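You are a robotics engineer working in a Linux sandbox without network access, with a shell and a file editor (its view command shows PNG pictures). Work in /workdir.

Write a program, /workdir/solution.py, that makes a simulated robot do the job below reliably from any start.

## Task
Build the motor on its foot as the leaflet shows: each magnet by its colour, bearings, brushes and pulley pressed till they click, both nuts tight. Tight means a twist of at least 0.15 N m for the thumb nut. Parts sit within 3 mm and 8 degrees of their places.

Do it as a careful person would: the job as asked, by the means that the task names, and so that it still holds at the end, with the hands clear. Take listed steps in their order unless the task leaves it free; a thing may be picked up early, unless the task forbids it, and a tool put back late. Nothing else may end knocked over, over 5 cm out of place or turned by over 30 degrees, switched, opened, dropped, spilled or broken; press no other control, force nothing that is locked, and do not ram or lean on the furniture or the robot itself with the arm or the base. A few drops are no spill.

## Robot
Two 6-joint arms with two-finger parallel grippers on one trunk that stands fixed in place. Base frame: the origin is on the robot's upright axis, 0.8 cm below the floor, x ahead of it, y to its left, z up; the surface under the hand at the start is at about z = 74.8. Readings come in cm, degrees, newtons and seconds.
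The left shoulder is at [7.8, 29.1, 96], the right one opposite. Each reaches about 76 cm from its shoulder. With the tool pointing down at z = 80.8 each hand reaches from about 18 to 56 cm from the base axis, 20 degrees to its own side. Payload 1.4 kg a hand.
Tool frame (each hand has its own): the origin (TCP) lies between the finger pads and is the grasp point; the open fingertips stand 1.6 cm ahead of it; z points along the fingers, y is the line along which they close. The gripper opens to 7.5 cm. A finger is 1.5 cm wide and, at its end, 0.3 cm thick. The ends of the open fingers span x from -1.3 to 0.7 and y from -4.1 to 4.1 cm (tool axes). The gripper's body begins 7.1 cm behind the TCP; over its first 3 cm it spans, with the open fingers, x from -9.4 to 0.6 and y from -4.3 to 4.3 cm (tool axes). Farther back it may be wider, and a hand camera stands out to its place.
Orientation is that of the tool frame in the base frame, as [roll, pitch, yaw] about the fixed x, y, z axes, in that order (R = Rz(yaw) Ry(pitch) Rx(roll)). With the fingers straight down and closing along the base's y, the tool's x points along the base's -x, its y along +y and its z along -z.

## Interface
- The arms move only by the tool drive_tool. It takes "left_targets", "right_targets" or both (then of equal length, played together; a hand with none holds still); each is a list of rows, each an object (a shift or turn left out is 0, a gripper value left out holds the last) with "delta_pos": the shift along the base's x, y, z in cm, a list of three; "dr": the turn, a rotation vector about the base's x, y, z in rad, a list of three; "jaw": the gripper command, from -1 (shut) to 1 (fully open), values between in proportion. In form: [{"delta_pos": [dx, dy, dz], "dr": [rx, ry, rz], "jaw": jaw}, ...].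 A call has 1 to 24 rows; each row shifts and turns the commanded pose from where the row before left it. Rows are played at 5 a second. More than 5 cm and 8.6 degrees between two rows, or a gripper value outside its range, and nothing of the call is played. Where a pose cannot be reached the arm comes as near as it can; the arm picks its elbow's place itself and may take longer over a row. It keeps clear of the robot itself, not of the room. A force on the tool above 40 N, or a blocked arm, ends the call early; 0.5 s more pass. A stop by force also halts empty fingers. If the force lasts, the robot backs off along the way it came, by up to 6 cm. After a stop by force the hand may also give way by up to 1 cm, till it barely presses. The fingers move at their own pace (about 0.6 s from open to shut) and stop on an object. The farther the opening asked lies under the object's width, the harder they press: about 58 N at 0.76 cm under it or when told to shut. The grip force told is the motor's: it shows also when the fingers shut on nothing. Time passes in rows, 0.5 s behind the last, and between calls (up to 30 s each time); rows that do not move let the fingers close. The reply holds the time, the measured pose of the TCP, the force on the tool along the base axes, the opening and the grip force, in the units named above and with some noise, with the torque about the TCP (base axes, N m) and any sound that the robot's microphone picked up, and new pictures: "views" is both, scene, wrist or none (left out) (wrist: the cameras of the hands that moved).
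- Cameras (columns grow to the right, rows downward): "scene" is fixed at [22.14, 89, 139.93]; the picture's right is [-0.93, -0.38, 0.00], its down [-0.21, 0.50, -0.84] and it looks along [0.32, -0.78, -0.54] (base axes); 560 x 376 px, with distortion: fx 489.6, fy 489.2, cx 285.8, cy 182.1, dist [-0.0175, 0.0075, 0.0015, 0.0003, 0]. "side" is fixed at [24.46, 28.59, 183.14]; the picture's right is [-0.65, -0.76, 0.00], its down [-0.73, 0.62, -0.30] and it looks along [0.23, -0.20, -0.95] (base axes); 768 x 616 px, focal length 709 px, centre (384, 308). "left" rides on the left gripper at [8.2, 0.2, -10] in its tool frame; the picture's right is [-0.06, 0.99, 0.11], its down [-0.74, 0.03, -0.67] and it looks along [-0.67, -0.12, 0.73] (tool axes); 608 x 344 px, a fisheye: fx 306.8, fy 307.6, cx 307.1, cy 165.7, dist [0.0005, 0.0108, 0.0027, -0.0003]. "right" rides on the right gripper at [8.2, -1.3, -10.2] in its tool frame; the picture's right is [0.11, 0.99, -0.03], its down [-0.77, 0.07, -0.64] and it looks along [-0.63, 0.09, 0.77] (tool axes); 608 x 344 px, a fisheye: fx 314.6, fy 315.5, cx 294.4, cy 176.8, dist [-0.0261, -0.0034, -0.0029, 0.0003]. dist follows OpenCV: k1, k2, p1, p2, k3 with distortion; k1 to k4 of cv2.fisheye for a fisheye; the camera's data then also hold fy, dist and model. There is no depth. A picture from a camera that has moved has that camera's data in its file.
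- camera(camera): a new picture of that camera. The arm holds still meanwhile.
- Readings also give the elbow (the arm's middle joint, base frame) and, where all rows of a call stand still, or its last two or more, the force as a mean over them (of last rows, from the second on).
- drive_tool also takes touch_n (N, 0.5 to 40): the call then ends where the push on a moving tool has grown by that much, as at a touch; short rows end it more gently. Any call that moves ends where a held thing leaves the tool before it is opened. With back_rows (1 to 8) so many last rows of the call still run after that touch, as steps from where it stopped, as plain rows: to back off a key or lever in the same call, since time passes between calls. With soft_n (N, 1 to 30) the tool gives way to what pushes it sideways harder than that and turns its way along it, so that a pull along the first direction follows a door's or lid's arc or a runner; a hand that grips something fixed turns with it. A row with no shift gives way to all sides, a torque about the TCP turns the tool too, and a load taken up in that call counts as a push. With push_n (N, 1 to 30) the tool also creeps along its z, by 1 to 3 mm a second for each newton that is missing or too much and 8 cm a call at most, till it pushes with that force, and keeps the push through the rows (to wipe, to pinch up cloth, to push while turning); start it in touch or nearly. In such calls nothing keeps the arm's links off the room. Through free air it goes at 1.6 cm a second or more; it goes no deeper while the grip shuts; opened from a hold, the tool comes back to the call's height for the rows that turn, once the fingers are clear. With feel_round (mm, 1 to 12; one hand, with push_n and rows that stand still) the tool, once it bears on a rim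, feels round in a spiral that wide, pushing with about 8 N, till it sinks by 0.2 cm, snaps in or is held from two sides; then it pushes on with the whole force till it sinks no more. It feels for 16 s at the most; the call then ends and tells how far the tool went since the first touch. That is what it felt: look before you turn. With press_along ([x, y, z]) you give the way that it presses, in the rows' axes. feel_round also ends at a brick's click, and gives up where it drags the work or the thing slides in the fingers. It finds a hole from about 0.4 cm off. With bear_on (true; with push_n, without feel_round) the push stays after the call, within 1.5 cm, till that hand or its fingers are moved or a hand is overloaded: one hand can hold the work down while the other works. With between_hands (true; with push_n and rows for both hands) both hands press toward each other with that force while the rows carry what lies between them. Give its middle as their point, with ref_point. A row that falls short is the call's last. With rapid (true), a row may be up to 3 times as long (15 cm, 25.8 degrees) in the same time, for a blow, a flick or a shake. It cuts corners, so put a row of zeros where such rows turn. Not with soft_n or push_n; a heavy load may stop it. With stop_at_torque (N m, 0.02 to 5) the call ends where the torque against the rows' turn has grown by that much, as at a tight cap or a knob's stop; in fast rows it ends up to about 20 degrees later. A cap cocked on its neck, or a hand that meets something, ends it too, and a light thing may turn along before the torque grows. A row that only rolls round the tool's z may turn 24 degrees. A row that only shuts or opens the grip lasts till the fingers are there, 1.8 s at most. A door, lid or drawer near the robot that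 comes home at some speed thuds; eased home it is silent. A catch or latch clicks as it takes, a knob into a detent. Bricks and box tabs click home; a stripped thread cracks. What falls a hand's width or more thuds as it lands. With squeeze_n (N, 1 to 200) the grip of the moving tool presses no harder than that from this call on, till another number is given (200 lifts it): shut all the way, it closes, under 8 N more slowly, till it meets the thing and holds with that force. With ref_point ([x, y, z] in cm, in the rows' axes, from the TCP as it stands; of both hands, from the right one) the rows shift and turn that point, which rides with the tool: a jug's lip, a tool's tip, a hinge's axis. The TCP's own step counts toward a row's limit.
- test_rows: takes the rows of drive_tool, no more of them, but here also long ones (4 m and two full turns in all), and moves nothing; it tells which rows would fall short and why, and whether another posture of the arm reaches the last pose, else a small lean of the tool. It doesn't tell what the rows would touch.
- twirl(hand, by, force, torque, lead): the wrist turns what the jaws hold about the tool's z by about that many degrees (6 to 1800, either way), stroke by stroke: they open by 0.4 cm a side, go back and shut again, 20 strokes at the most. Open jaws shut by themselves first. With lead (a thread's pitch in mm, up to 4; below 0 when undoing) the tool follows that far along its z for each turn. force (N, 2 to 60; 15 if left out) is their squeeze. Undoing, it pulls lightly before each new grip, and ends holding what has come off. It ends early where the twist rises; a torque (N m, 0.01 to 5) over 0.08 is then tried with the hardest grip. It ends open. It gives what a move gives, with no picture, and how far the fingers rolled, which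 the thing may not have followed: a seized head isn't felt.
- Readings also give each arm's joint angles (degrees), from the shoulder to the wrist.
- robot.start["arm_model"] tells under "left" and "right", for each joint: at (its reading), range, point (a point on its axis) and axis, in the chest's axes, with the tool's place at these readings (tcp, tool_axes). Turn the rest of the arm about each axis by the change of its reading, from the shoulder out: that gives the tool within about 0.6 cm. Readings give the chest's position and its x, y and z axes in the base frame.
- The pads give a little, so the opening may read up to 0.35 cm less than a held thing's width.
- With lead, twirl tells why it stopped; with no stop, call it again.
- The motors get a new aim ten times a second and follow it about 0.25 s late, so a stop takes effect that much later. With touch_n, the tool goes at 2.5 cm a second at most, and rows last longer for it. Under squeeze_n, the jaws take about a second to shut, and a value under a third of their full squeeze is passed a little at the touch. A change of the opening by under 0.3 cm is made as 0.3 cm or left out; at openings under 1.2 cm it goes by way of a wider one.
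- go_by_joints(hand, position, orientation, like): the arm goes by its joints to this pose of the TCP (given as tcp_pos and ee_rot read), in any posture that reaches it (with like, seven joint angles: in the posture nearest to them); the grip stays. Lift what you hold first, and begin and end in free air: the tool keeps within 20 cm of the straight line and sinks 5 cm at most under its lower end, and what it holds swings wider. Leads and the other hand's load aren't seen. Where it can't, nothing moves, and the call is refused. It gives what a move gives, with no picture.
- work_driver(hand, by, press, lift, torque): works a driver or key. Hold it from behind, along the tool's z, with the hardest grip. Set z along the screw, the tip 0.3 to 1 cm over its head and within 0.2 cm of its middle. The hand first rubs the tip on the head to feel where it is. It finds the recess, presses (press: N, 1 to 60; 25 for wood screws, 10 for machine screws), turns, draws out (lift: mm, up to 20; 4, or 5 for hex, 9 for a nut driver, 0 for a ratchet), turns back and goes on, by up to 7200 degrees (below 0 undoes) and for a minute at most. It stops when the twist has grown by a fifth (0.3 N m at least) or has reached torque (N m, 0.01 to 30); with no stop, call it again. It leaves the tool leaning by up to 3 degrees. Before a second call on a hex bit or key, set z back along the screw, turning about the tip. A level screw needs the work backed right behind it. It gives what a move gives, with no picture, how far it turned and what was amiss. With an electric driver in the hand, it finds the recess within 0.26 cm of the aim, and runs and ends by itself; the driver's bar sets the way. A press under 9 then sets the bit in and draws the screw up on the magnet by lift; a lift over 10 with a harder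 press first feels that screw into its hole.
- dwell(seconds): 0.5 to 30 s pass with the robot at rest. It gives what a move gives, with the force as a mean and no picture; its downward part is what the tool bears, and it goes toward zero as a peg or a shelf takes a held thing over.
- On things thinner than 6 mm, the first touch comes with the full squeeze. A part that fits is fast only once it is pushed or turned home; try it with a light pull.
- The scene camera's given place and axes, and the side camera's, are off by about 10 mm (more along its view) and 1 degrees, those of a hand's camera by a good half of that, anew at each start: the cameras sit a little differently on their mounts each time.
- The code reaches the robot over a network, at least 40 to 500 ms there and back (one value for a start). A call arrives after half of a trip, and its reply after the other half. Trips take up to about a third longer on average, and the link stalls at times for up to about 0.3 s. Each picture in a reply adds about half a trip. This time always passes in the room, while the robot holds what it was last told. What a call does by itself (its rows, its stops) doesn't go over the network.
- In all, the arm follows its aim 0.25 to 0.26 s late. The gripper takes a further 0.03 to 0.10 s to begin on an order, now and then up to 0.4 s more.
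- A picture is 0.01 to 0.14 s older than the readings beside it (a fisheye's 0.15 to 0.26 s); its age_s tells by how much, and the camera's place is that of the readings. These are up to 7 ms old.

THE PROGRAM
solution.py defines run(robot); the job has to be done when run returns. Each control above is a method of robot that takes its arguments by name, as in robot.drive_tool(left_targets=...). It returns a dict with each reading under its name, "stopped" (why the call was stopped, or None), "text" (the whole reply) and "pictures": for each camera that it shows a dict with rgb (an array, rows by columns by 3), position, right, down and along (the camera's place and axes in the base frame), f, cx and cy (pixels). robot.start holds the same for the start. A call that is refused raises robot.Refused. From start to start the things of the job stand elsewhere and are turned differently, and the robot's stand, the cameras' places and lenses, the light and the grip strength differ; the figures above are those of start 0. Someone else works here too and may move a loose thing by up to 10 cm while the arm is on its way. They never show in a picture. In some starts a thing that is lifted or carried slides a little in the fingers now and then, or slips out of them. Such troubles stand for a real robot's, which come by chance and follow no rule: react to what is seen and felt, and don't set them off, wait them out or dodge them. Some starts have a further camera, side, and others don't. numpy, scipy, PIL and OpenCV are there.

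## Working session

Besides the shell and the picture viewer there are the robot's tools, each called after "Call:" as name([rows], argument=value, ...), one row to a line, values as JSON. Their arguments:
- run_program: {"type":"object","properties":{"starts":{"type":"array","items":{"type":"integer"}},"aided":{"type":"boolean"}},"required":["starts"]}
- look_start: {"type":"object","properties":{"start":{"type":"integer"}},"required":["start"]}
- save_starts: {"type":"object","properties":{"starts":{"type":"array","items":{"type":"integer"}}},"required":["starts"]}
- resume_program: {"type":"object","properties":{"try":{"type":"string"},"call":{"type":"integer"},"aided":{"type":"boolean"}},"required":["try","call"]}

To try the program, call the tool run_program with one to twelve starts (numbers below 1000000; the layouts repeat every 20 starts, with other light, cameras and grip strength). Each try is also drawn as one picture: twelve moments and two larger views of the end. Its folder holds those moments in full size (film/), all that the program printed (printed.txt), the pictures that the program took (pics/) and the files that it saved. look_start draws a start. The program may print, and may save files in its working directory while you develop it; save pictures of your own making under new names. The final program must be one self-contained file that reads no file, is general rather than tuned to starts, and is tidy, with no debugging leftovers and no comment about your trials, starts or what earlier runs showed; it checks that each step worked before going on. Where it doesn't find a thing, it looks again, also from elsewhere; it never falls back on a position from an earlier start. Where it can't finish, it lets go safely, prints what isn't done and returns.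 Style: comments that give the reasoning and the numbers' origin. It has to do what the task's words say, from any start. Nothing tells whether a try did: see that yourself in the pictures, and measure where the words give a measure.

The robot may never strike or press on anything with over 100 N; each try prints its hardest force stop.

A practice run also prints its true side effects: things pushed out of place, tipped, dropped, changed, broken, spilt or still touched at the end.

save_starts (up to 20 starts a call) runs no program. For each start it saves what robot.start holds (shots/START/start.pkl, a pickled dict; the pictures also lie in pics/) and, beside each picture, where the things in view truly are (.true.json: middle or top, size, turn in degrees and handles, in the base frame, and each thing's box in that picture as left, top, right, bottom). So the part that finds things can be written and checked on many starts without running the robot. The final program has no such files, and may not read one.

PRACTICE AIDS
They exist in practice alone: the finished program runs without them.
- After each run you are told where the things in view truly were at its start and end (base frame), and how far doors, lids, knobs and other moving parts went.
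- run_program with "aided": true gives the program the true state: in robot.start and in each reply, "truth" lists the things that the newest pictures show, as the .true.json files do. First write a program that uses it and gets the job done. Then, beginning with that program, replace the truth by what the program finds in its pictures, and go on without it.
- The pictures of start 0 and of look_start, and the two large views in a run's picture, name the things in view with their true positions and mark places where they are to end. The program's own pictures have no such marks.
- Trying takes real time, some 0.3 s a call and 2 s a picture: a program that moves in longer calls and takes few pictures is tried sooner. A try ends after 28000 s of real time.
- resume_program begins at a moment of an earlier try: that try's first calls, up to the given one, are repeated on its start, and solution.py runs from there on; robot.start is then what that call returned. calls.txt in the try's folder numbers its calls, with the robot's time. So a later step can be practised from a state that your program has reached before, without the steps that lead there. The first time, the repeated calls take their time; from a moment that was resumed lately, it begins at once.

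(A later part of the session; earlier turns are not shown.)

View /tmp/a.png

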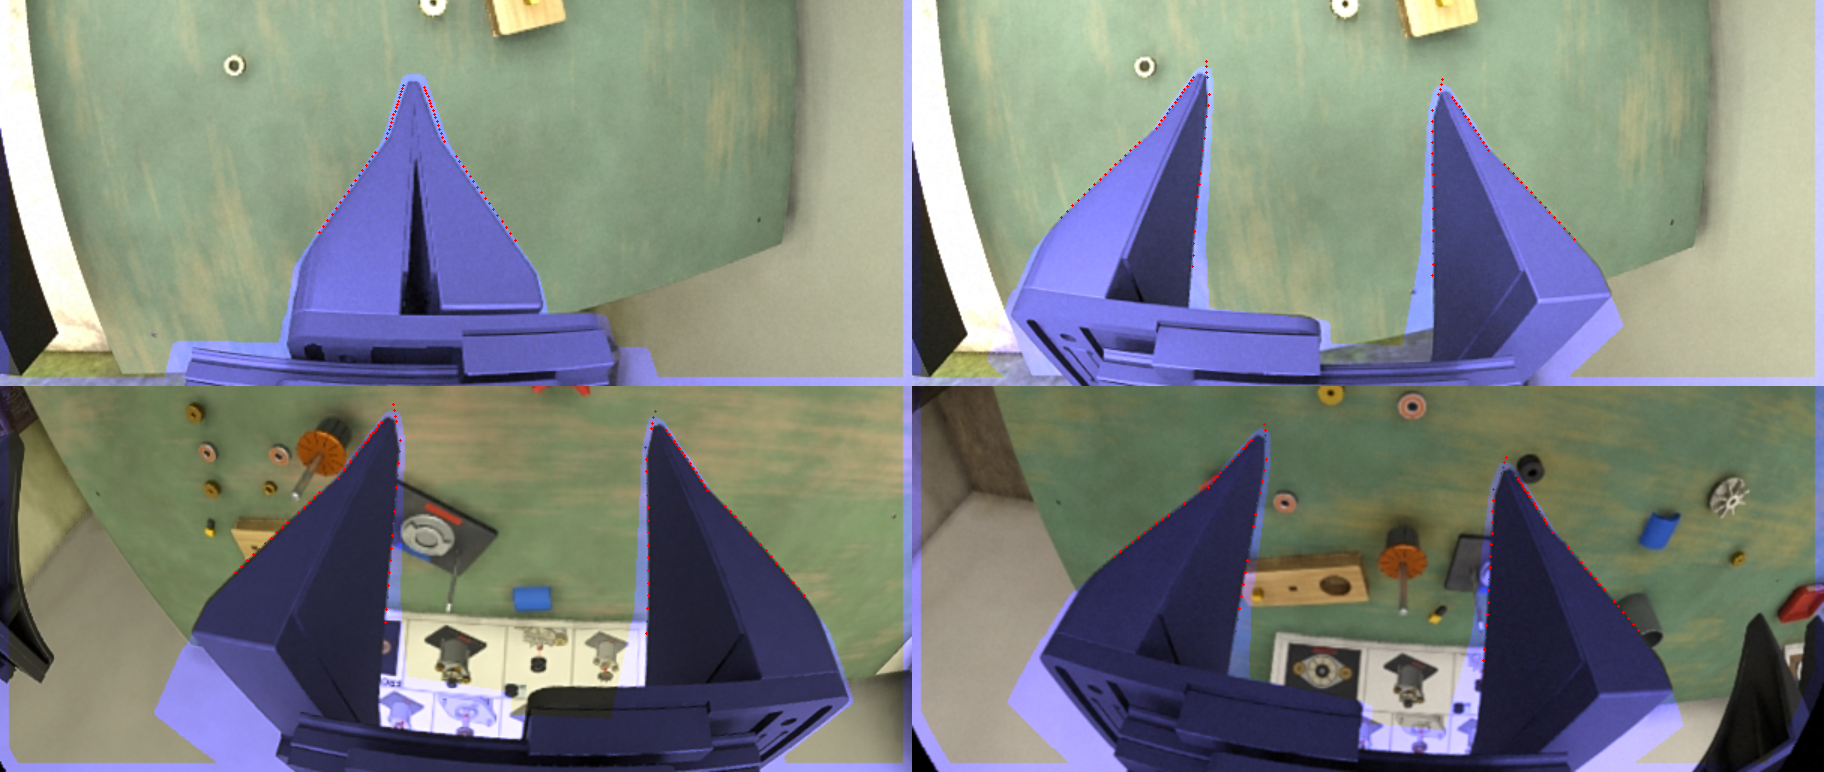

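```bash
cd /workdir && ls -la . src exp && wc -l src/*.py
```

```text
.:
total 64
drwxr-xr-x  8 agent agent  4096 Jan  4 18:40 .
drwxr-xr-x 22 root  root   4096 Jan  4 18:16 ..
-rw-r--r--  1 agent agent   920 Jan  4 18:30 cam.py
drwxr-xr-x  2 agent agent  4096 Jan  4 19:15 exp
drwxr-xr-x  2 agent agent  4096 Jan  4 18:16 pics
drwxr-xr-x 13 agent agent  4096 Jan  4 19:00 runs
drwxr-xr-x 22 agent agent  4096 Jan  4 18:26 shots
-rw-r--r--  1 agent agent 12424 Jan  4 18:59 solution.py
drwxr-xr-x  2 agent agent  4096 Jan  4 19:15 src
drwxr-xr-x  3 agent agent  4096 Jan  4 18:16 start0
-rw-r--r--  1 agent agent   794 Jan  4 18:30 tr.py
-rw-r--r--  1 agent agent  1233 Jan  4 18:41 ut.py

exp:
total 60
drwxr-xr-x 2 agent agent 4096 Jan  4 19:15 .
drwxr-xr-x 8 agent agent 4096 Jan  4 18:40 ..
-rw-r--r-- 1 agent agent 6603 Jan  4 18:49 ba1.py
-rw-r--r-- 1 agent agent 1743 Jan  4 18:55 ba2.py
-rw-r--r-- 1 agent agent 3785 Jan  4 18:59 base.py
-rw-r--r-- 1 agent agent  535 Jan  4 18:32 e1.py
-rw-r--r-- 1 agent agent 1724 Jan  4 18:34 e2.py
-rw-r--r-- 1 agent agent 1810 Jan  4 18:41 e3.py
-rw-r--r-- 1 agent agent 1547 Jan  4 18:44 e4.py
-rw-r--r-- 1 agent agent 3165 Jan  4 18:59 e5.py
-rw-r--r-- 1 agent agent 1942 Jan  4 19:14 fing1.py
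-rw-r--r-- 1 agent agent 2715 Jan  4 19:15 fing2.py
-rw-r--r-- 1 agent agent 2414 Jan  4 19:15 off7.py
-rw-r--r-- 1 agent agent   88 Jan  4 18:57 tmpmask.py

src:
total 64
drwxr-xr-x 2 agent agent  4096 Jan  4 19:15 .
drwxr-xr-x 8 agent agent  4096 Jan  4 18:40 ..
-rw-r--r-- 1 agent agent  5555 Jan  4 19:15 a_geom.py
-rw-r--r-- 1 agent agent  2350 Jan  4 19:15 b_view.py
-rw-r--r-- 1 agent agent  4019 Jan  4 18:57 c_arm.py
-rw-r--r-- 1 agent agent 12536 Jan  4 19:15 d_shapes.py
-rw-r--r-- 1 agent agent 13798 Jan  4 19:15 e_table.py
-rw-r--r-- 1 agent agent  7535 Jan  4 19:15 f_fit.py
  146 src/a_geom.py
   55 src/b_view.py
   84 src/c_arm.py
  232 src/d_shapes.py
  259 src/e_table.py
  141 src/f_fit.py
  917 total
```

```bash
cd /workdir && cat src/a_geom.py src/b_view.py src/c_arm.py
```

```text
import itertools
import math

import cv2
import numpy as np
from scipy.ndimage import gaussian_filter1d
from scipy.spatial import ConvexHull
from scipy.spatial.transform import Rotation

UP = np.array([0.0, 0.0, 1.0])


def unit(v):
    v = np.asarray(v, float)
    return v / (np.linalg.norm(v, axis=-1, keepdims=True) + 1e-12)


def rot(vector):
    return cv2.Rodrigues(np.asarray(vector, float))[0]


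def rotvec(matrix):
    return Rotation.from_matrix(matrix).as_rotvec()


def pose(turn=None, place=(0, 0, 0)):
    T = np.eye(4)
    if turn is not None:
        T[:3, :3] = turn
    T[:3, 3] = place
    return T


def inverse(T):
    return pose(T[:3, :3].T, -T[:3, :3].T @ T[:3, 3])


def apply(T, points):
    return np.asarray(points, float) @ T[:3, :3].T + T[:3, 3]


def difference(A, B):
    """The turn (rad, base axes) and shift that lead from pose B to pose A."""
    return np.r_[rotvec(A[:3, :3] @ B[:3, :3].T), A[:3, 3] - B[:3, 3]]


def moved(T, twist):
    return pose(rot(twist[:3]) @ T[:3, :3], T[:3, 3] + twist[3:])


def shifted(T, shift):
    T = np.array(T)
    T[..., :3, 3] += shift
    return T


def about(axis, degrees):
    return rot(unit(axis) * math.radians(degrees))


def wrap(degrees):
    return (degrees + 180.0) % 360.0 - 180.0


def signed_angle(a, b, axis):
    a = a - axis * (a @ axis)
    b = b - axis * (b @ axis)
    return math.degrees(math.atan2(np.cross(a, b) @ axis, a @ b))


class Kinematics:
    JOINTS = (0, 1, 3, 4, 5, 6)

    def __init__(self, start, side):
        m = start["arm_model"][side]
        chest = pose(np.array(start["chest axes"]).T, start["chest position"])
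        j = list(self.JOINTS)
        self.q0 = np.array(m["at"])[j]
        self.range = np.array(m["range"])[j]
        self.points = apply(chest, np.array(m["point"])[j])
        self.axes = unit(np.array(m["axis"])[j] @ chest[:3, :3].T)
        u, _, vt = np.linalg.svd(np.array(m["tool_axes"]).T)
        self.tool0 = chest @ pose(u @ vt, m["tcp"])
        square = np.array([0.0, 0.0, 90.0, 90.0, 90.0, 0.0])
        links = self.links(square)
        self.points = np.array([apply(T, p) for T, p in zip(links, self.points)])
        self.axes = np.array([T[:3, :3] @ a for T, a in zip(links, self.axes)]).round()
        self.tool0, self.q0 = links[-1] @ self.tool0, square
        self.base = self.points[0]
        self.shoulder = self.points[1] - [self.base[0], self.base[1], 0]
        self.upper = np.linalg.norm(self.points[2] - self.points[1])
        fore = self.points[3] - self.points[2]
        self.fore, self.crank = np.linalg.norm(fore), math.atan2(fore[2], fore[0])
        self.wrist0 = np.array([*self.points[5][:2], self.points[4][2]])
        self.neck = self.points[3][2] - self.wrist0[2]
        self.wrist = apply(inverse(self.tool0), self.wrist0)
        self.mirror = self.axes[0][2]

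    def links(self, q):
        T, out = np.eye(4), []
        for p, a, d in zip(self.points, self.axes, np.radians(q - self.q0)):
            R = rot(a * d)
            T = T @ pose(R, p - R @ p)
            out.append(T)
        return out

    def forward(self, q):
        return self.links(q)[-1] @ self.tool0

    def solve(self, T):
        """Joint angles for one or many tool poses, and how many degrees they stay clear of every limit."""
        T = np.asarray(T)
        R = T[..., :3, :3]
        w = T[..., :3, 3] + R @ self.wrist - [self.base[0], self.base[1], 0]
        az = np.arctan2(w[..., 1], w[..., 0])
        out = np.stack([np.cos(az), np.sin(az), 0 * az], -1)
        side = np.cross(UP, out)
        z = R[..., 2]
        pitch = np.arctan2((z * out).sum(-1), -z[..., 2])
        swing = np.arcsin(np.clip((z * side).sum(-1), -1, 1))
        ahead = out * np.cos(pitch)[..., None] + UP * np.sin(pitch)[..., None]
        roll = np.arctan2((np.cross(-ahead, R[..., 0]) * z).sum(-1), (-ahead * R[..., 0]).sum(-1))
        r = np.hypot(w[..., 0], w[..., 1]) - self.neck * np.sin(pitch) - self.shoulder[0]
        h = w[..., 2] + self.neck * np.cos(pitch) - self.shoulder[2]
        d = np.hypot(r, h)
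        c = (self.upper ** 2 + self.fore ** 2 - d * d) / (2 * self.upper * self.fore)
        elbow = np.arccos(np.clip(c, -1, 1)) - self.crank
        lift = np.arctan2(r, h) - np.arccos(np.clip((self.upper ** 2 + d * d - self.fore ** 2) / (2 * self.upper * d), -1, 1))
        q = np.degrees(np.stack([self.mirror * az, lift, math.pi - elbow, elbow - lift - pitch,
                                 math.pi / 2 - self.mirror * swing, self.mirror * roll], -1))
        margin = np.minimum(q - self.range[:, 0], self.range[:, 1] - q).min(-1)
        return q, np.minimum(margin, 5 * (self.upper + self.fore - d))

    def jacobian(self, q, point=None):
        """Turn (rad) and shift (cm) of the tool at a point, for one radian of each joint."""
        links = np.array(self.links(q))
        point = (links[-1] @ self.tool0)[:3, 3] if point is None else point
        axes = np.einsum("jab,jb->ja", links[:, :3, :3], self.axes)
        pivots = np.einsum("jab,jb->ja", links[:, :3, :3], self.points) + links[:, :3, 3]
        return np.vstack([axes.T, np.cross(axes, point - pivots).T])

    def refine(self, q, T):
        """Joint readings come in tenths of a degree; the TCP, in tenths of a millimetre, sharpens them."""
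        weight = np.array([1 / math.radians(0.1)] * 3 + [1 / 0.015] * 3)
        J = self.jacobian(q) * weight[:, None] * math.radians(1)
        return q + np.linalg.solve(J.T @ J + np.eye(6) / 0.1 ** 2, J.T @ (weight * difference(T, self.forward(q))))


# ---------------------------------------------------------------- pictures

def sample(image, uv, method=cv2.INTER_LINEAR):
    """Bilinear samples of an image at any array of pixel positions."""
    flat = np.ascontiguousarray(uv, np.float32).reshape(-1, 2)
    count = len(flat)
    flat = np.pad(flat, ((0, -count % 512 if count else 512), (0, 0))).reshape(-1, 512, 2)
    out = cv2.remap(image, flat, None, method, borderMode=cv2.BORDER_REPLICATE)
    return out.reshape(-1, *image.shape[2:])[:count].reshape(uv.shape[:-1] + image.shape[2:])


def blur(image, sigma):
    return cv2.GaussianBlur(image, (0, 0), sigma)


def disc(radius):
    return cv2.getStructuringElement(cv2.MORPH_ELLIPSE, (2 * radius + 1, 2 * radius + 1))


def stated_pose(picture):
    u, _, vt = np.linalg.svd(np.array([picture["right"], picture["down"], picture["along"]]).T)
    return pose(u @ vt, picture["position"])


class Lens:
    """The fisheye of a hand camera (OpenCV's model), in the camera's own axes."""

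    def __init__(self, picture):
        self.focal = np.array([picture["f"], picture.get("fy", picture["f"])])
        self.centre = np.array([picture["cx"], picture["cy"]])
        self.k = np.array(picture["dist"], float)
        self.shape = picture["rgb"].shape[:2]
        radius = np.linalg.norm(np.stack(np.meshgrid(*map(np.arange, self.shape[::-1])), -1) - self.centre, axis=-1)
        rings = radius.astype(int).ravel()
        light = np.bincount(rings, picture["rgb"].max(-1).ravel() > 22) / np.maximum(np.bincount(rings), 1)
        self.lit = (radius < np.flatnonzero(light > 0.5).max() - 6).astype(np.uint8)
        self.lit = np.pad(self.lit[3:-3, 3:-3], 3)

    def bend(self, t):
        t2 = t * t
        return 1 + t2 * (self.k[0] + t2 * (self.k[1] + t2 * (self.k[2] + t2 * self.k[3])))

    def project(self, points):
        r = np.hypot(points[..., 0], points[..., 1]) + 1e-9
        t = np.arctan2(r, points[..., 2])
        return self.centre + self.focal * points[..., :2] * (t * self.bend(np.minimum(t, 1.3)) / r)[..., None]

    def rays(self, uv):
        xy = (uv - self.centre) / self.focal
        r = t = np.hypot(xy[..., 0], xy[..., 1]) + 1e-9
        for _ in range(6):
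            t = r / self.bend(np.minimum(t, 1.3))
        return np.concatenate([xy * (np.sin(t) / r)[..., None], np.cos(t)[..., None]], -1)


# ---------------------------------------------------------------- arms

# Degrees that a joint stays behind its command for friction, and half its gear play.
BAND = np.array([0.5, 1.2, 0.85, 0.85, 0.56, 0.7])
PLAY = np.array([0.17, 0.08, 0.05, 0.1, 0.13, 0.16])
# N m that a motor gives for each degree between command and reading.
STIFFNESS = np.radians([80.0, 80.0, 80.0, 10.0, 10.0, 10.0])
# Degrees that the two bending wrist joints sag, unread, under the level hand's weight.
SAG = (0.8, 0.35)
OPEN = 7.5


class Failure(Exception):
    """A step didn't work; the caller looks again and tries anew."""


class Arm:
    def __init__(self, robot, side):
        self.robot, self.side = robot, side
        self.kin = Kinematics(robot.start, side)
        picture = robot.start["pictures"][side]
        self.lens = Lens(picture)
        self.read(robot.start)
        self.stated_mount = inverse(self.reading) @ stated_pose(picture)
        self.mount = self.stated_mount
        self.offset, self.residue, self.slack = np.zeros(6), np.zeros(6), np.zeros(6)
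        self.command, self.jaw = self.q.copy(), OPEN
        self.held = None

    def read(self, reply):
        side = self.side
        turn = Rotation.from_euler("xyz", reply[side + "_ee_rot"], degrees=True).as_matrix()
        self.reading = pose(turn, reply[side + "_tcp_pos"])
        self.q = self.kin.refine(np.array(reply[side + "_joint angles"])[list(self.kin.JOINTS)], self.reading)
        self.width = reply[side + "_grip_width"]
        self.force = np.array(reply.get(side + "_mean force", reply[side + "_contact_force"]))
        self.torque = np.array(reply[side + "_wrist_torque"])
        self.reply = reply

    def bend(self, q):
        """What the true joint angles have beyond the motors' readings q."""
        pitch, swing = math.radians(180 - q[1] - q[2] - q[3]), math.radians(90 - q[4])
        return self.offset + [0, 0, 0, SAG[0] * math.sin(pitch), SAG[1] * math.sin(swing) * math.cos(pitch), 0]

    def angles(self):
        return self.q + self.bend(self.q) - self.slack + self.residue

    def tool(self):
        return self.kin.forward(self.angles())

    def play(self, commands, jaw=None, **options):
        """Plays joint commands as rows; returns why the robot stopped early, or None."""
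        self.jaw = self.jaw if jaw is None else jaw
        for first in range(0, len(commands), 24):
            rows, before, motor = [], self.kin.forward(self.command), self.q
            for command in commands[first:first + 24]:
                T = self.kin.forward(command)
                rows.append({"delta_pos": (T[:3, 3] - before[:3, 3]).tolist(),
                             "dr": rotvec(T[:3, :3] @ before[:3, :3].T).tolist()})
                before = T
                dragged = np.clip(motor, command - BAND, command + BAND)
                self.slack, motor = np.clip(self.slack + dragged - motor, -PLAY, PLAY), dragged
            if jaw is not None:
                rows[0]["jaw"] = float(np.clip(2 * jaw / OPEN - 1, -1, 1))
            self.read(self.robot.drive_tool(**{self.side + "_targets": rows}, **options))
            if self.reply["stopped"]:
                self.command = self.q.copy()
                return self.reply["stopped"]
            self.command = np.array(command)
        return None

    def steps(self, corners, step):
        """Joint commands along a polyline from the present command, at most `step` cm of tool travel apart."""
        out, last = [], self.command
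        for corner in corners:
            J = max((self.kin.jacobian(q) @ np.radians(corner - last) for q in (last, (last + corner) / 2, corner)),
                    key=lambda twist: np.linalg.norm(twist[3:]))
            count = int(max(np.linalg.norm(J[3:]) / step, np.linalg.norm(J[:3]) * 36 / step,
                            np.abs(corner - last).max() * 0.5 / step)) + 1
            out += [last + (corner - last) * (i + 1) / count for i in range(count)]
            last = corner
        return out
```

```bash
cd /workdir && cat src/d_shapes.py
```

```text
# ---------------------------------------------------------------- shapes of the parts

def circle(radius, x=0.0, y=0.0, start=0.0, end=360.0):
    whole = end - start >= 360
    a = np.radians(np.linspace(start, end, int((end - start) / (7.5 if radius > 0.7 else 15)) + (not whole), endpoint=not whole))
    return np.c_[x + radius * np.cos(a), y + radius * np.sin(a)]


def oblong(length, width, x=0.0, y=0.0, turn=0.0):
    corners = np.array([[-1, -1], [1, -1], [1, 1], [-1, 1]]) * [length / 2, width / 2] + [x, y]
    return corners @ about(UP, turn)[:2, :2].T


def sector(inner, outer, middle, half):
    span = {"start": middle - half, "end": middle + half}
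    return np.vstack([circle(outer, **span), circle(inner, **span)[::-1]])


def hull(*outlines):
    points = np.vstack(outlines)
    return points[ConvexHull(points).vertices]


class Prism:
    """An outline with holes, drawn out along z from low to high."""
    CELL, RIM = 0.04, 2.0

    def __init__(self, colour, low, high, outline, *holes):
        self.colour, self.low, self.high = colour, low, high
        self.loops = [outline] + [hole[::-1] for hole in holes]
        self.box = np.array([[*outline.min(0), low], [*outline.max(0), high]])
        self.field = None

    def flat_distance(self, xy):
        origin = self.box[0, :2] - self.RIM
        if self.field is None:
            size = ((self.box[1, :2] + self.RIM - origin) / self.CELL).astype(int) + 2
            cells = (np.stack(np.meshgrid(*map(np.arange, size)), -1) * self.CELL + origin).astype(np.float32)
            nearest, inside = np.full(cells.shape[:2], np.inf), np.zeros(cells.shape[:2], bool)
            for loop in self.loops:
                for a, b in zip(loop, np.roll(loop, -1, 0)):
                    x, y, d = cells[..., 0] - a[0], cells[..., 1] - a[1], b - a
                    t = np.clip((x * d[0] + y * d[1]) / (d @ d), 0, 1)
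                    nearest = np.minimum(nearest, (x - t * d[0]) ** 2 + (y - t * d[1]) ** 2)
                    inside ^= ((cells[..., 1] < a[1]) != (cells[..., 1] < b[1])) & ((x * d[1] < y * d[0]) == (d[1] > 0))
            self.field = (np.sqrt(nearest) * np.where(inside, -1, 1)).astype(np.float32)
        within = np.clip(xy, origin, self.box[1, :2] + self.RIM)
        d, beyond = sample(self.field, (within - origin) / self.CELL), np.linalg.norm(xy - within, axis=-1)
        return np.where(beyond > 0, np.hypot(d, beyond), d)

    def distance(self, points):
        flat = self.flat_distance(points[..., :2])
        tall = np.maximum(self.low - points[..., 2], points[..., 2] - self.high)
        return np.where((flat > 0) & (tall > 0), np.hypot(flat, tall), np.maximum(flat, tall))

    def entry(self, origins, rays, shrink=0.0):
        """How far each ray runs before it is inside; infinite if it misses."""
        with np.errstate(divide="ignore", invalid="ignore"):
            a, b = (self.box[0] + shrink - origins) / rays, (self.box[1] - shrink - origins) / rays
        first, last = np.maximum(np.minimum(a, b).max(-1), 0), np.maximum(a, b).min(-1)
        out, through = np.full(len(rays), np.inf), np.flatnonzero(first < last)
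        if len(through) and self.high - self.low > 2 * shrink:
            first, last = first[through, None], last[through, None]
            t = first + (last - first) * np.linspace(0, 1, int(min((last - first).max() / 0.08, 60)) + 2)
            xy = np.broadcast_to(origins, rays.shape)[through, None, :2] + t[..., None] * rays[through, None, :2]
            out[through] = np.where(self.flat_distance(xy) < -shrink, t, np.inf).min(1)
        return out

    def edges(self, eye, spacing):
        """Points, directions and outward normals along the rims, the corners and the outline as seen from eye."""
        out = []
        for loop in self.loops:
            sides = np.roll(loop, -1, 0) - loop
            lengths, ahead = np.linalg.norm(sides, axis=1), unit(sides)
            normals, ends = ahead[:, ::-1] * [1, -1], np.cumsum(lengths)
            count = max(int(ends[-1] / spacing), 8)
            along = (np.arange(count) + 0.5) * ends[-1] / count
            k = np.searchsorted(ends, along)
            xy, zero = loop[k] + ahead[k] * (along - ends[k] + lengths[k])[:, None], np.zeros(count)
            for z, face in ((self.low, -1), (self.high, 1)):
                out.append(np.c_[xy, zero + z, ahead[k], zero, normals[k], zero + face])
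            facing = ((eye[:2] - loop) * normals).sum(1) > 0
            corner = (facing != np.roll(facing, 1)) | (facing & ((normals * np.roll(normals, 1, 0)).sum(1) < 0.7))
            count = int((self.high - self.low) / spacing)
            for k in np.flatnonzero(corner) if count else ():
                row = np.tile([*loop[k], 0, 0, 0, 1, *unit(normals[k] + normals[k - 1]), 0], (count, 1))
                row[:, 2] = self.low + (np.arange(count) + 0.5) * (self.high - self.low) / count
                out.append(row)
        return np.vstack(out)


class Shape:
    def __init__(self, *prisms):
        self.prisms = prisms
        self.box = np.array([np.min([p.box[0] for p in prisms], 0), np.max([p.box[1] for p in prisms], 0)])
        self.middle, self.radius = self.box.mean(0), np.linalg.norm(self.box[1] - self.box[0]) / 2
        corners = np.vstack([np.c_[p.loops[0], np.full(len(p.loops[0]), z)] for p in prisms for z in (p.low, p.high)])
        self.corners = corners[ConvexHull(corners).vertices]

    def distance(self, points):
        return np.min([p.distance(points) for p in self.prisms], 0)


STUD, WINDOW = 3.9, 1.95
SHAPES = {
    "foot": Shape(
        Prism("dark", 0, 0.8, oblong(12.4, 8.4)),
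        Prism("red", 0.8, 0.82, oblong(4.0, 0.8, 0, -3.6)), Prism("blue", 0.8, 0.82, oblong(4.0, 0.8, 0, 3.6)),
        Prism("light", 0.8, 1.2, circle(2.9)), Prism("light", 1.2, 1.7, circle(1.8), circle(1.25)),
        Prism("light", 1.2, 1.7, sector(1.7, 2.55, 0, 27)), Prism("light", 1.2, 1.7, sector(1.7, 2.55, 180, 27)),
        Prism("steel", 0.8, 9.5, circle(0.25, STUD)), Prism("steel", 0.8, 9.5, circle(0.25, -STUD))),
    "bearing": Shape(Prism("steel", 0, 0.8, circle(1.2), circle(0.45)), Prism("orange", -0.01, 0.81, circle(1.05), circle(0.65))),
    "red magnet": Shape(Prism("red", 0, 4.4, sector(1.95, 2.55, 90, 58))),
    "blue magnet": Shape(Prism("blue", 0, 4.4, sector(1.95, 2.55, 90, 58))),
    "armature": Shape(
        Prism("steel", 0, 10.9, circle(0.4)), Prism("copper", 0.9, 1.4, circle(1.35)), Prism("steel", 1.4, 4.2, circle(1.65)),
        Prism("copper", 5.0, 5.3, circle(2.34))),
    "spacer": Shape(Prism("brass", 0, 0.8, circle(0.8), circle(0.45))),
    "can": Shape(Prism("steel", 0, 6.2, circle(2.9), circle(2.65))),
    "shield": Shape(
        Prism("light", 0, 0.8, hull(circle(2.9), circle(0.9, STUD), circle(0.9, -STUD)), circle(0.5), circle(0.33, STUD),
              circle(0.33, -STUD), oblong(0.9, 0.7, 0, WINDOW), oblong(0.9, 0.7, 0, -WINDOW)),
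        Prism("light", 0.8, 1.3, circle(1.48), circle(1.25))),
    "brush": Shape(Prism("dark", 0, 1.8, oblong(0.8, 0.6)), Prism("yellow", 1.8, 2.95, oblong(1.2, 0.8))),
    "nut": Shape(Prism("brass", 0, 0.4, circle(0.6), circle(0.3)), Prism("brass", 0.4, 1.3, circle(1.08), circle(0.3))),
    "fan": Shape(
        Prism("cream", 0, 2.0, circle(0.85), circle(0.45)), Prism("cream", 0.8, 1.0, circle(2.5), circle(0.45)),
        *[Prism("cream", 1.0, 2.0, oblong(1.7, 0.16, 1.6, 0, 45 * k)) for k in range(8)]),
    "pulley": Shape(
        Prism("dark", 0, 0.3, circle(1.2), circle(0.45)), Prism("dark", 0.3, 1.1, circle(0.9), circle(0.45)),
        Prism("dark", 1.1, 1.4, circle(1.2), circle(0.45))),
    "block": Shape(
        Prism("wood", 0, 0.6, oblong(15.0, 6.0)),
        Prism("wood", 0, 2.4, oblong(15.0, 6.0), circle(1.8, -3.6), oblong(0.9, 0.7, 1.2), oblong(0.9, 0.7, 5.2))),
}


class Body:
    """A thing in the room: a shape, its size against the nominal one, and its pose."""

    def __init__(self, kind, T, scale):
        self.kind, self.shape, self.T, self.scale = kind, SHAPES[kind], T, scale

    def at(self, T):
        return Body(self.kind, T, self.scale)

    def local(self, points):
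        return (points - self.T[:3, 3]) @ self.T[:3, :3] / self.scale

    def world(self, points):
        return apply(self.T, np.asarray(points) * self.scale)

    def middle(self):
        return self.world(self.shape.middle)

    def corners(self):
        return self.world(self.shape.corners)

    def distance(self, points, exact_within=3.0):
        p = self.local(points)
        d = np.linalg.norm(np.maximum(np.maximum(self.shape.box[0] - p, p - self.shape.box[1]), 0), axis=-1)
        near = d < exact_within
        if near.any():
            d[near] = self.shape.distance(p[near])
        return d * self.scale

    def entries(self, origins, rays, shrink=0.0):
        origins, rays = self.local(origins), rays @ self.T[:3, :3]
        out = np.full((len(self.shape.prisms), len(rays)), np.inf)
        near = np.linalg.norm(np.cross(self.shape.middle - origins, rays), axis=-1) < self.shape.radius
        if near.any():
            origins = np.broadcast_to(origins, rays.shape)[near]
            out[:, near] = [p.entry(origins, rays[near], shrink) for p in self.shape.prisms]
        return out * self.scale

    def edges(self, eye):
        """The edges that the body itself doesn't hide from eye, about four pixels apart."""
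        local = self.local(eye)
        spacing = max(np.linalg.norm(local - self.shape.middle) / 75, 0.15)
        rows = [p.edges(local, spacing) for p in self.shape.prisms]
        owner, rows = np.repeat(np.arange(len(rows)), [len(r) for r in rows]), np.vstack(rows)
        # A rim that goes on flush into a neighbouring prism is no edge.
        real = self.shape.distance(rows[:, :3] + rows[:, 6:] * [0.06, 0.06, -0.005]) > 0
        points = self.world(rows[real, :3])
        seen = np.isinf(self.entries(points, unit(eye - points), 0.025).min(0))
        self.debug = (rows[real][seen], owner[real][seen])
        return points[seen], rows[real][seen, 3:6] @ self.T[:3, :3].T


# ---------------------------------------------------------------- shape of the hand

class Convex:
    """A convex piece of the hand in tool axes; it rides along y with `slide` times the opening."""

    def __init__(self, corners, slide=0.0):
        self.corners, self.slide = np.array(corners, float), np.array([0, slide, 0])
        self.planes = np.unique(ConvexHull(self.corners).equations.round(5), axis=0)

    def blocks(self, a, b, width, swell):
        """Which of the straight lines from the points a to b pass through the piece."""
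        da, db = ((p - self.slide * width) @ self.planes[:, :3].T + self.planes[:, 3] - swell for p in (a, b))
        t = da / (da - db + 1e-12)
        first, last = np.where(da > 0, t, 0).max(-1), np.where(db > 0, t, 1).min(-1)
        return (first < last) & ~((da > 0) & (db > 0)).any(-1)


def brick(xs, ys, zs, slide=0.0):
    return Convex(list(itertools.product(xs, ys, zs)), slide)


TIP = np.array([0.2, 0.0, 1.6])
FINGER_END = [[0.7, 0, 1.6], [-0.3, 0, 1.6], [0.7, 0.2, 1.6], [-0.3, 0.2, 1.6], [0.7, 0, -1.6], [0.7, 0.75, -1.6], [-3.8, 0, -1.6], [-3.8, 0.75, -1.6]]
FINGER_ROOT = FINGER_END[4:] + [[0.7, 2.35, -5.5], [0.7, 2.35, -7], [0.7, 0.3, -7], [-9.4, 0.3, -7], [-9.4, 2.35, -7], [-9.4, 2.35, -5.5], [-9.4, 0.2, -3.6], [-9.4, 1.6, -3.6]]
FINGERS = [Convex(np.array(piece) * [1, side, 1], side / 2) for piece in (FINGER_END, FINGER_ROOT) for side in (1, -1)]
HAND = FINGERS + [
    brick((-4.4, 0.7), (-2.4, 3.6), (-8.0, -6.6), -0.5), brick((-9.4, -4.4), (-3.6, 2.4), (-8.0, -6.6), 0.5),
    brick((-9.6, 0.7), (-4.3, 4.3), (-10.1, -7.4)), brick((-9.6, -1.4), (-3, 3), (-20, -10))]
FINGER_LINES = [[[0.7, 0.22, 1.4], [0.7, 0.7, -1.3]], [[0.7, 0.9, -2.0], [0.7, 2.1, -5.0]],
                [[-0.5, 0, 1.4], [-3.5, 0, -1.3]], [[0.6, 0, 1.6], [-0.2, 0, 1.6]]]


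def hand_mask(arm, width):
    """1 where a picture shows the room: not the own fingers, and not the black beyond the fisheye's circle."""
    free = np.zeros(arm.lens.shape, np.uint8)
    free[2:-2, 2:-2] = 1
    for piece in HAND[:-1]:
        corners = apply(inverse(arm.mount), piece.corners + piece.slide * width)
        lines = corners[:, None] + (corners[None] - corners[:, None]) * np.array([0, 0.25, 0.5])[:, None, None, None]
        cv2.fillConvexPoly(free, cv2.convexHull(arm.lens.project(lines.reshape(-1, 3)).round().astype(np.int32)), 0)
    return cv2.erode(free * arm.lens.lit, disc(3)).astype(np.float32)
```

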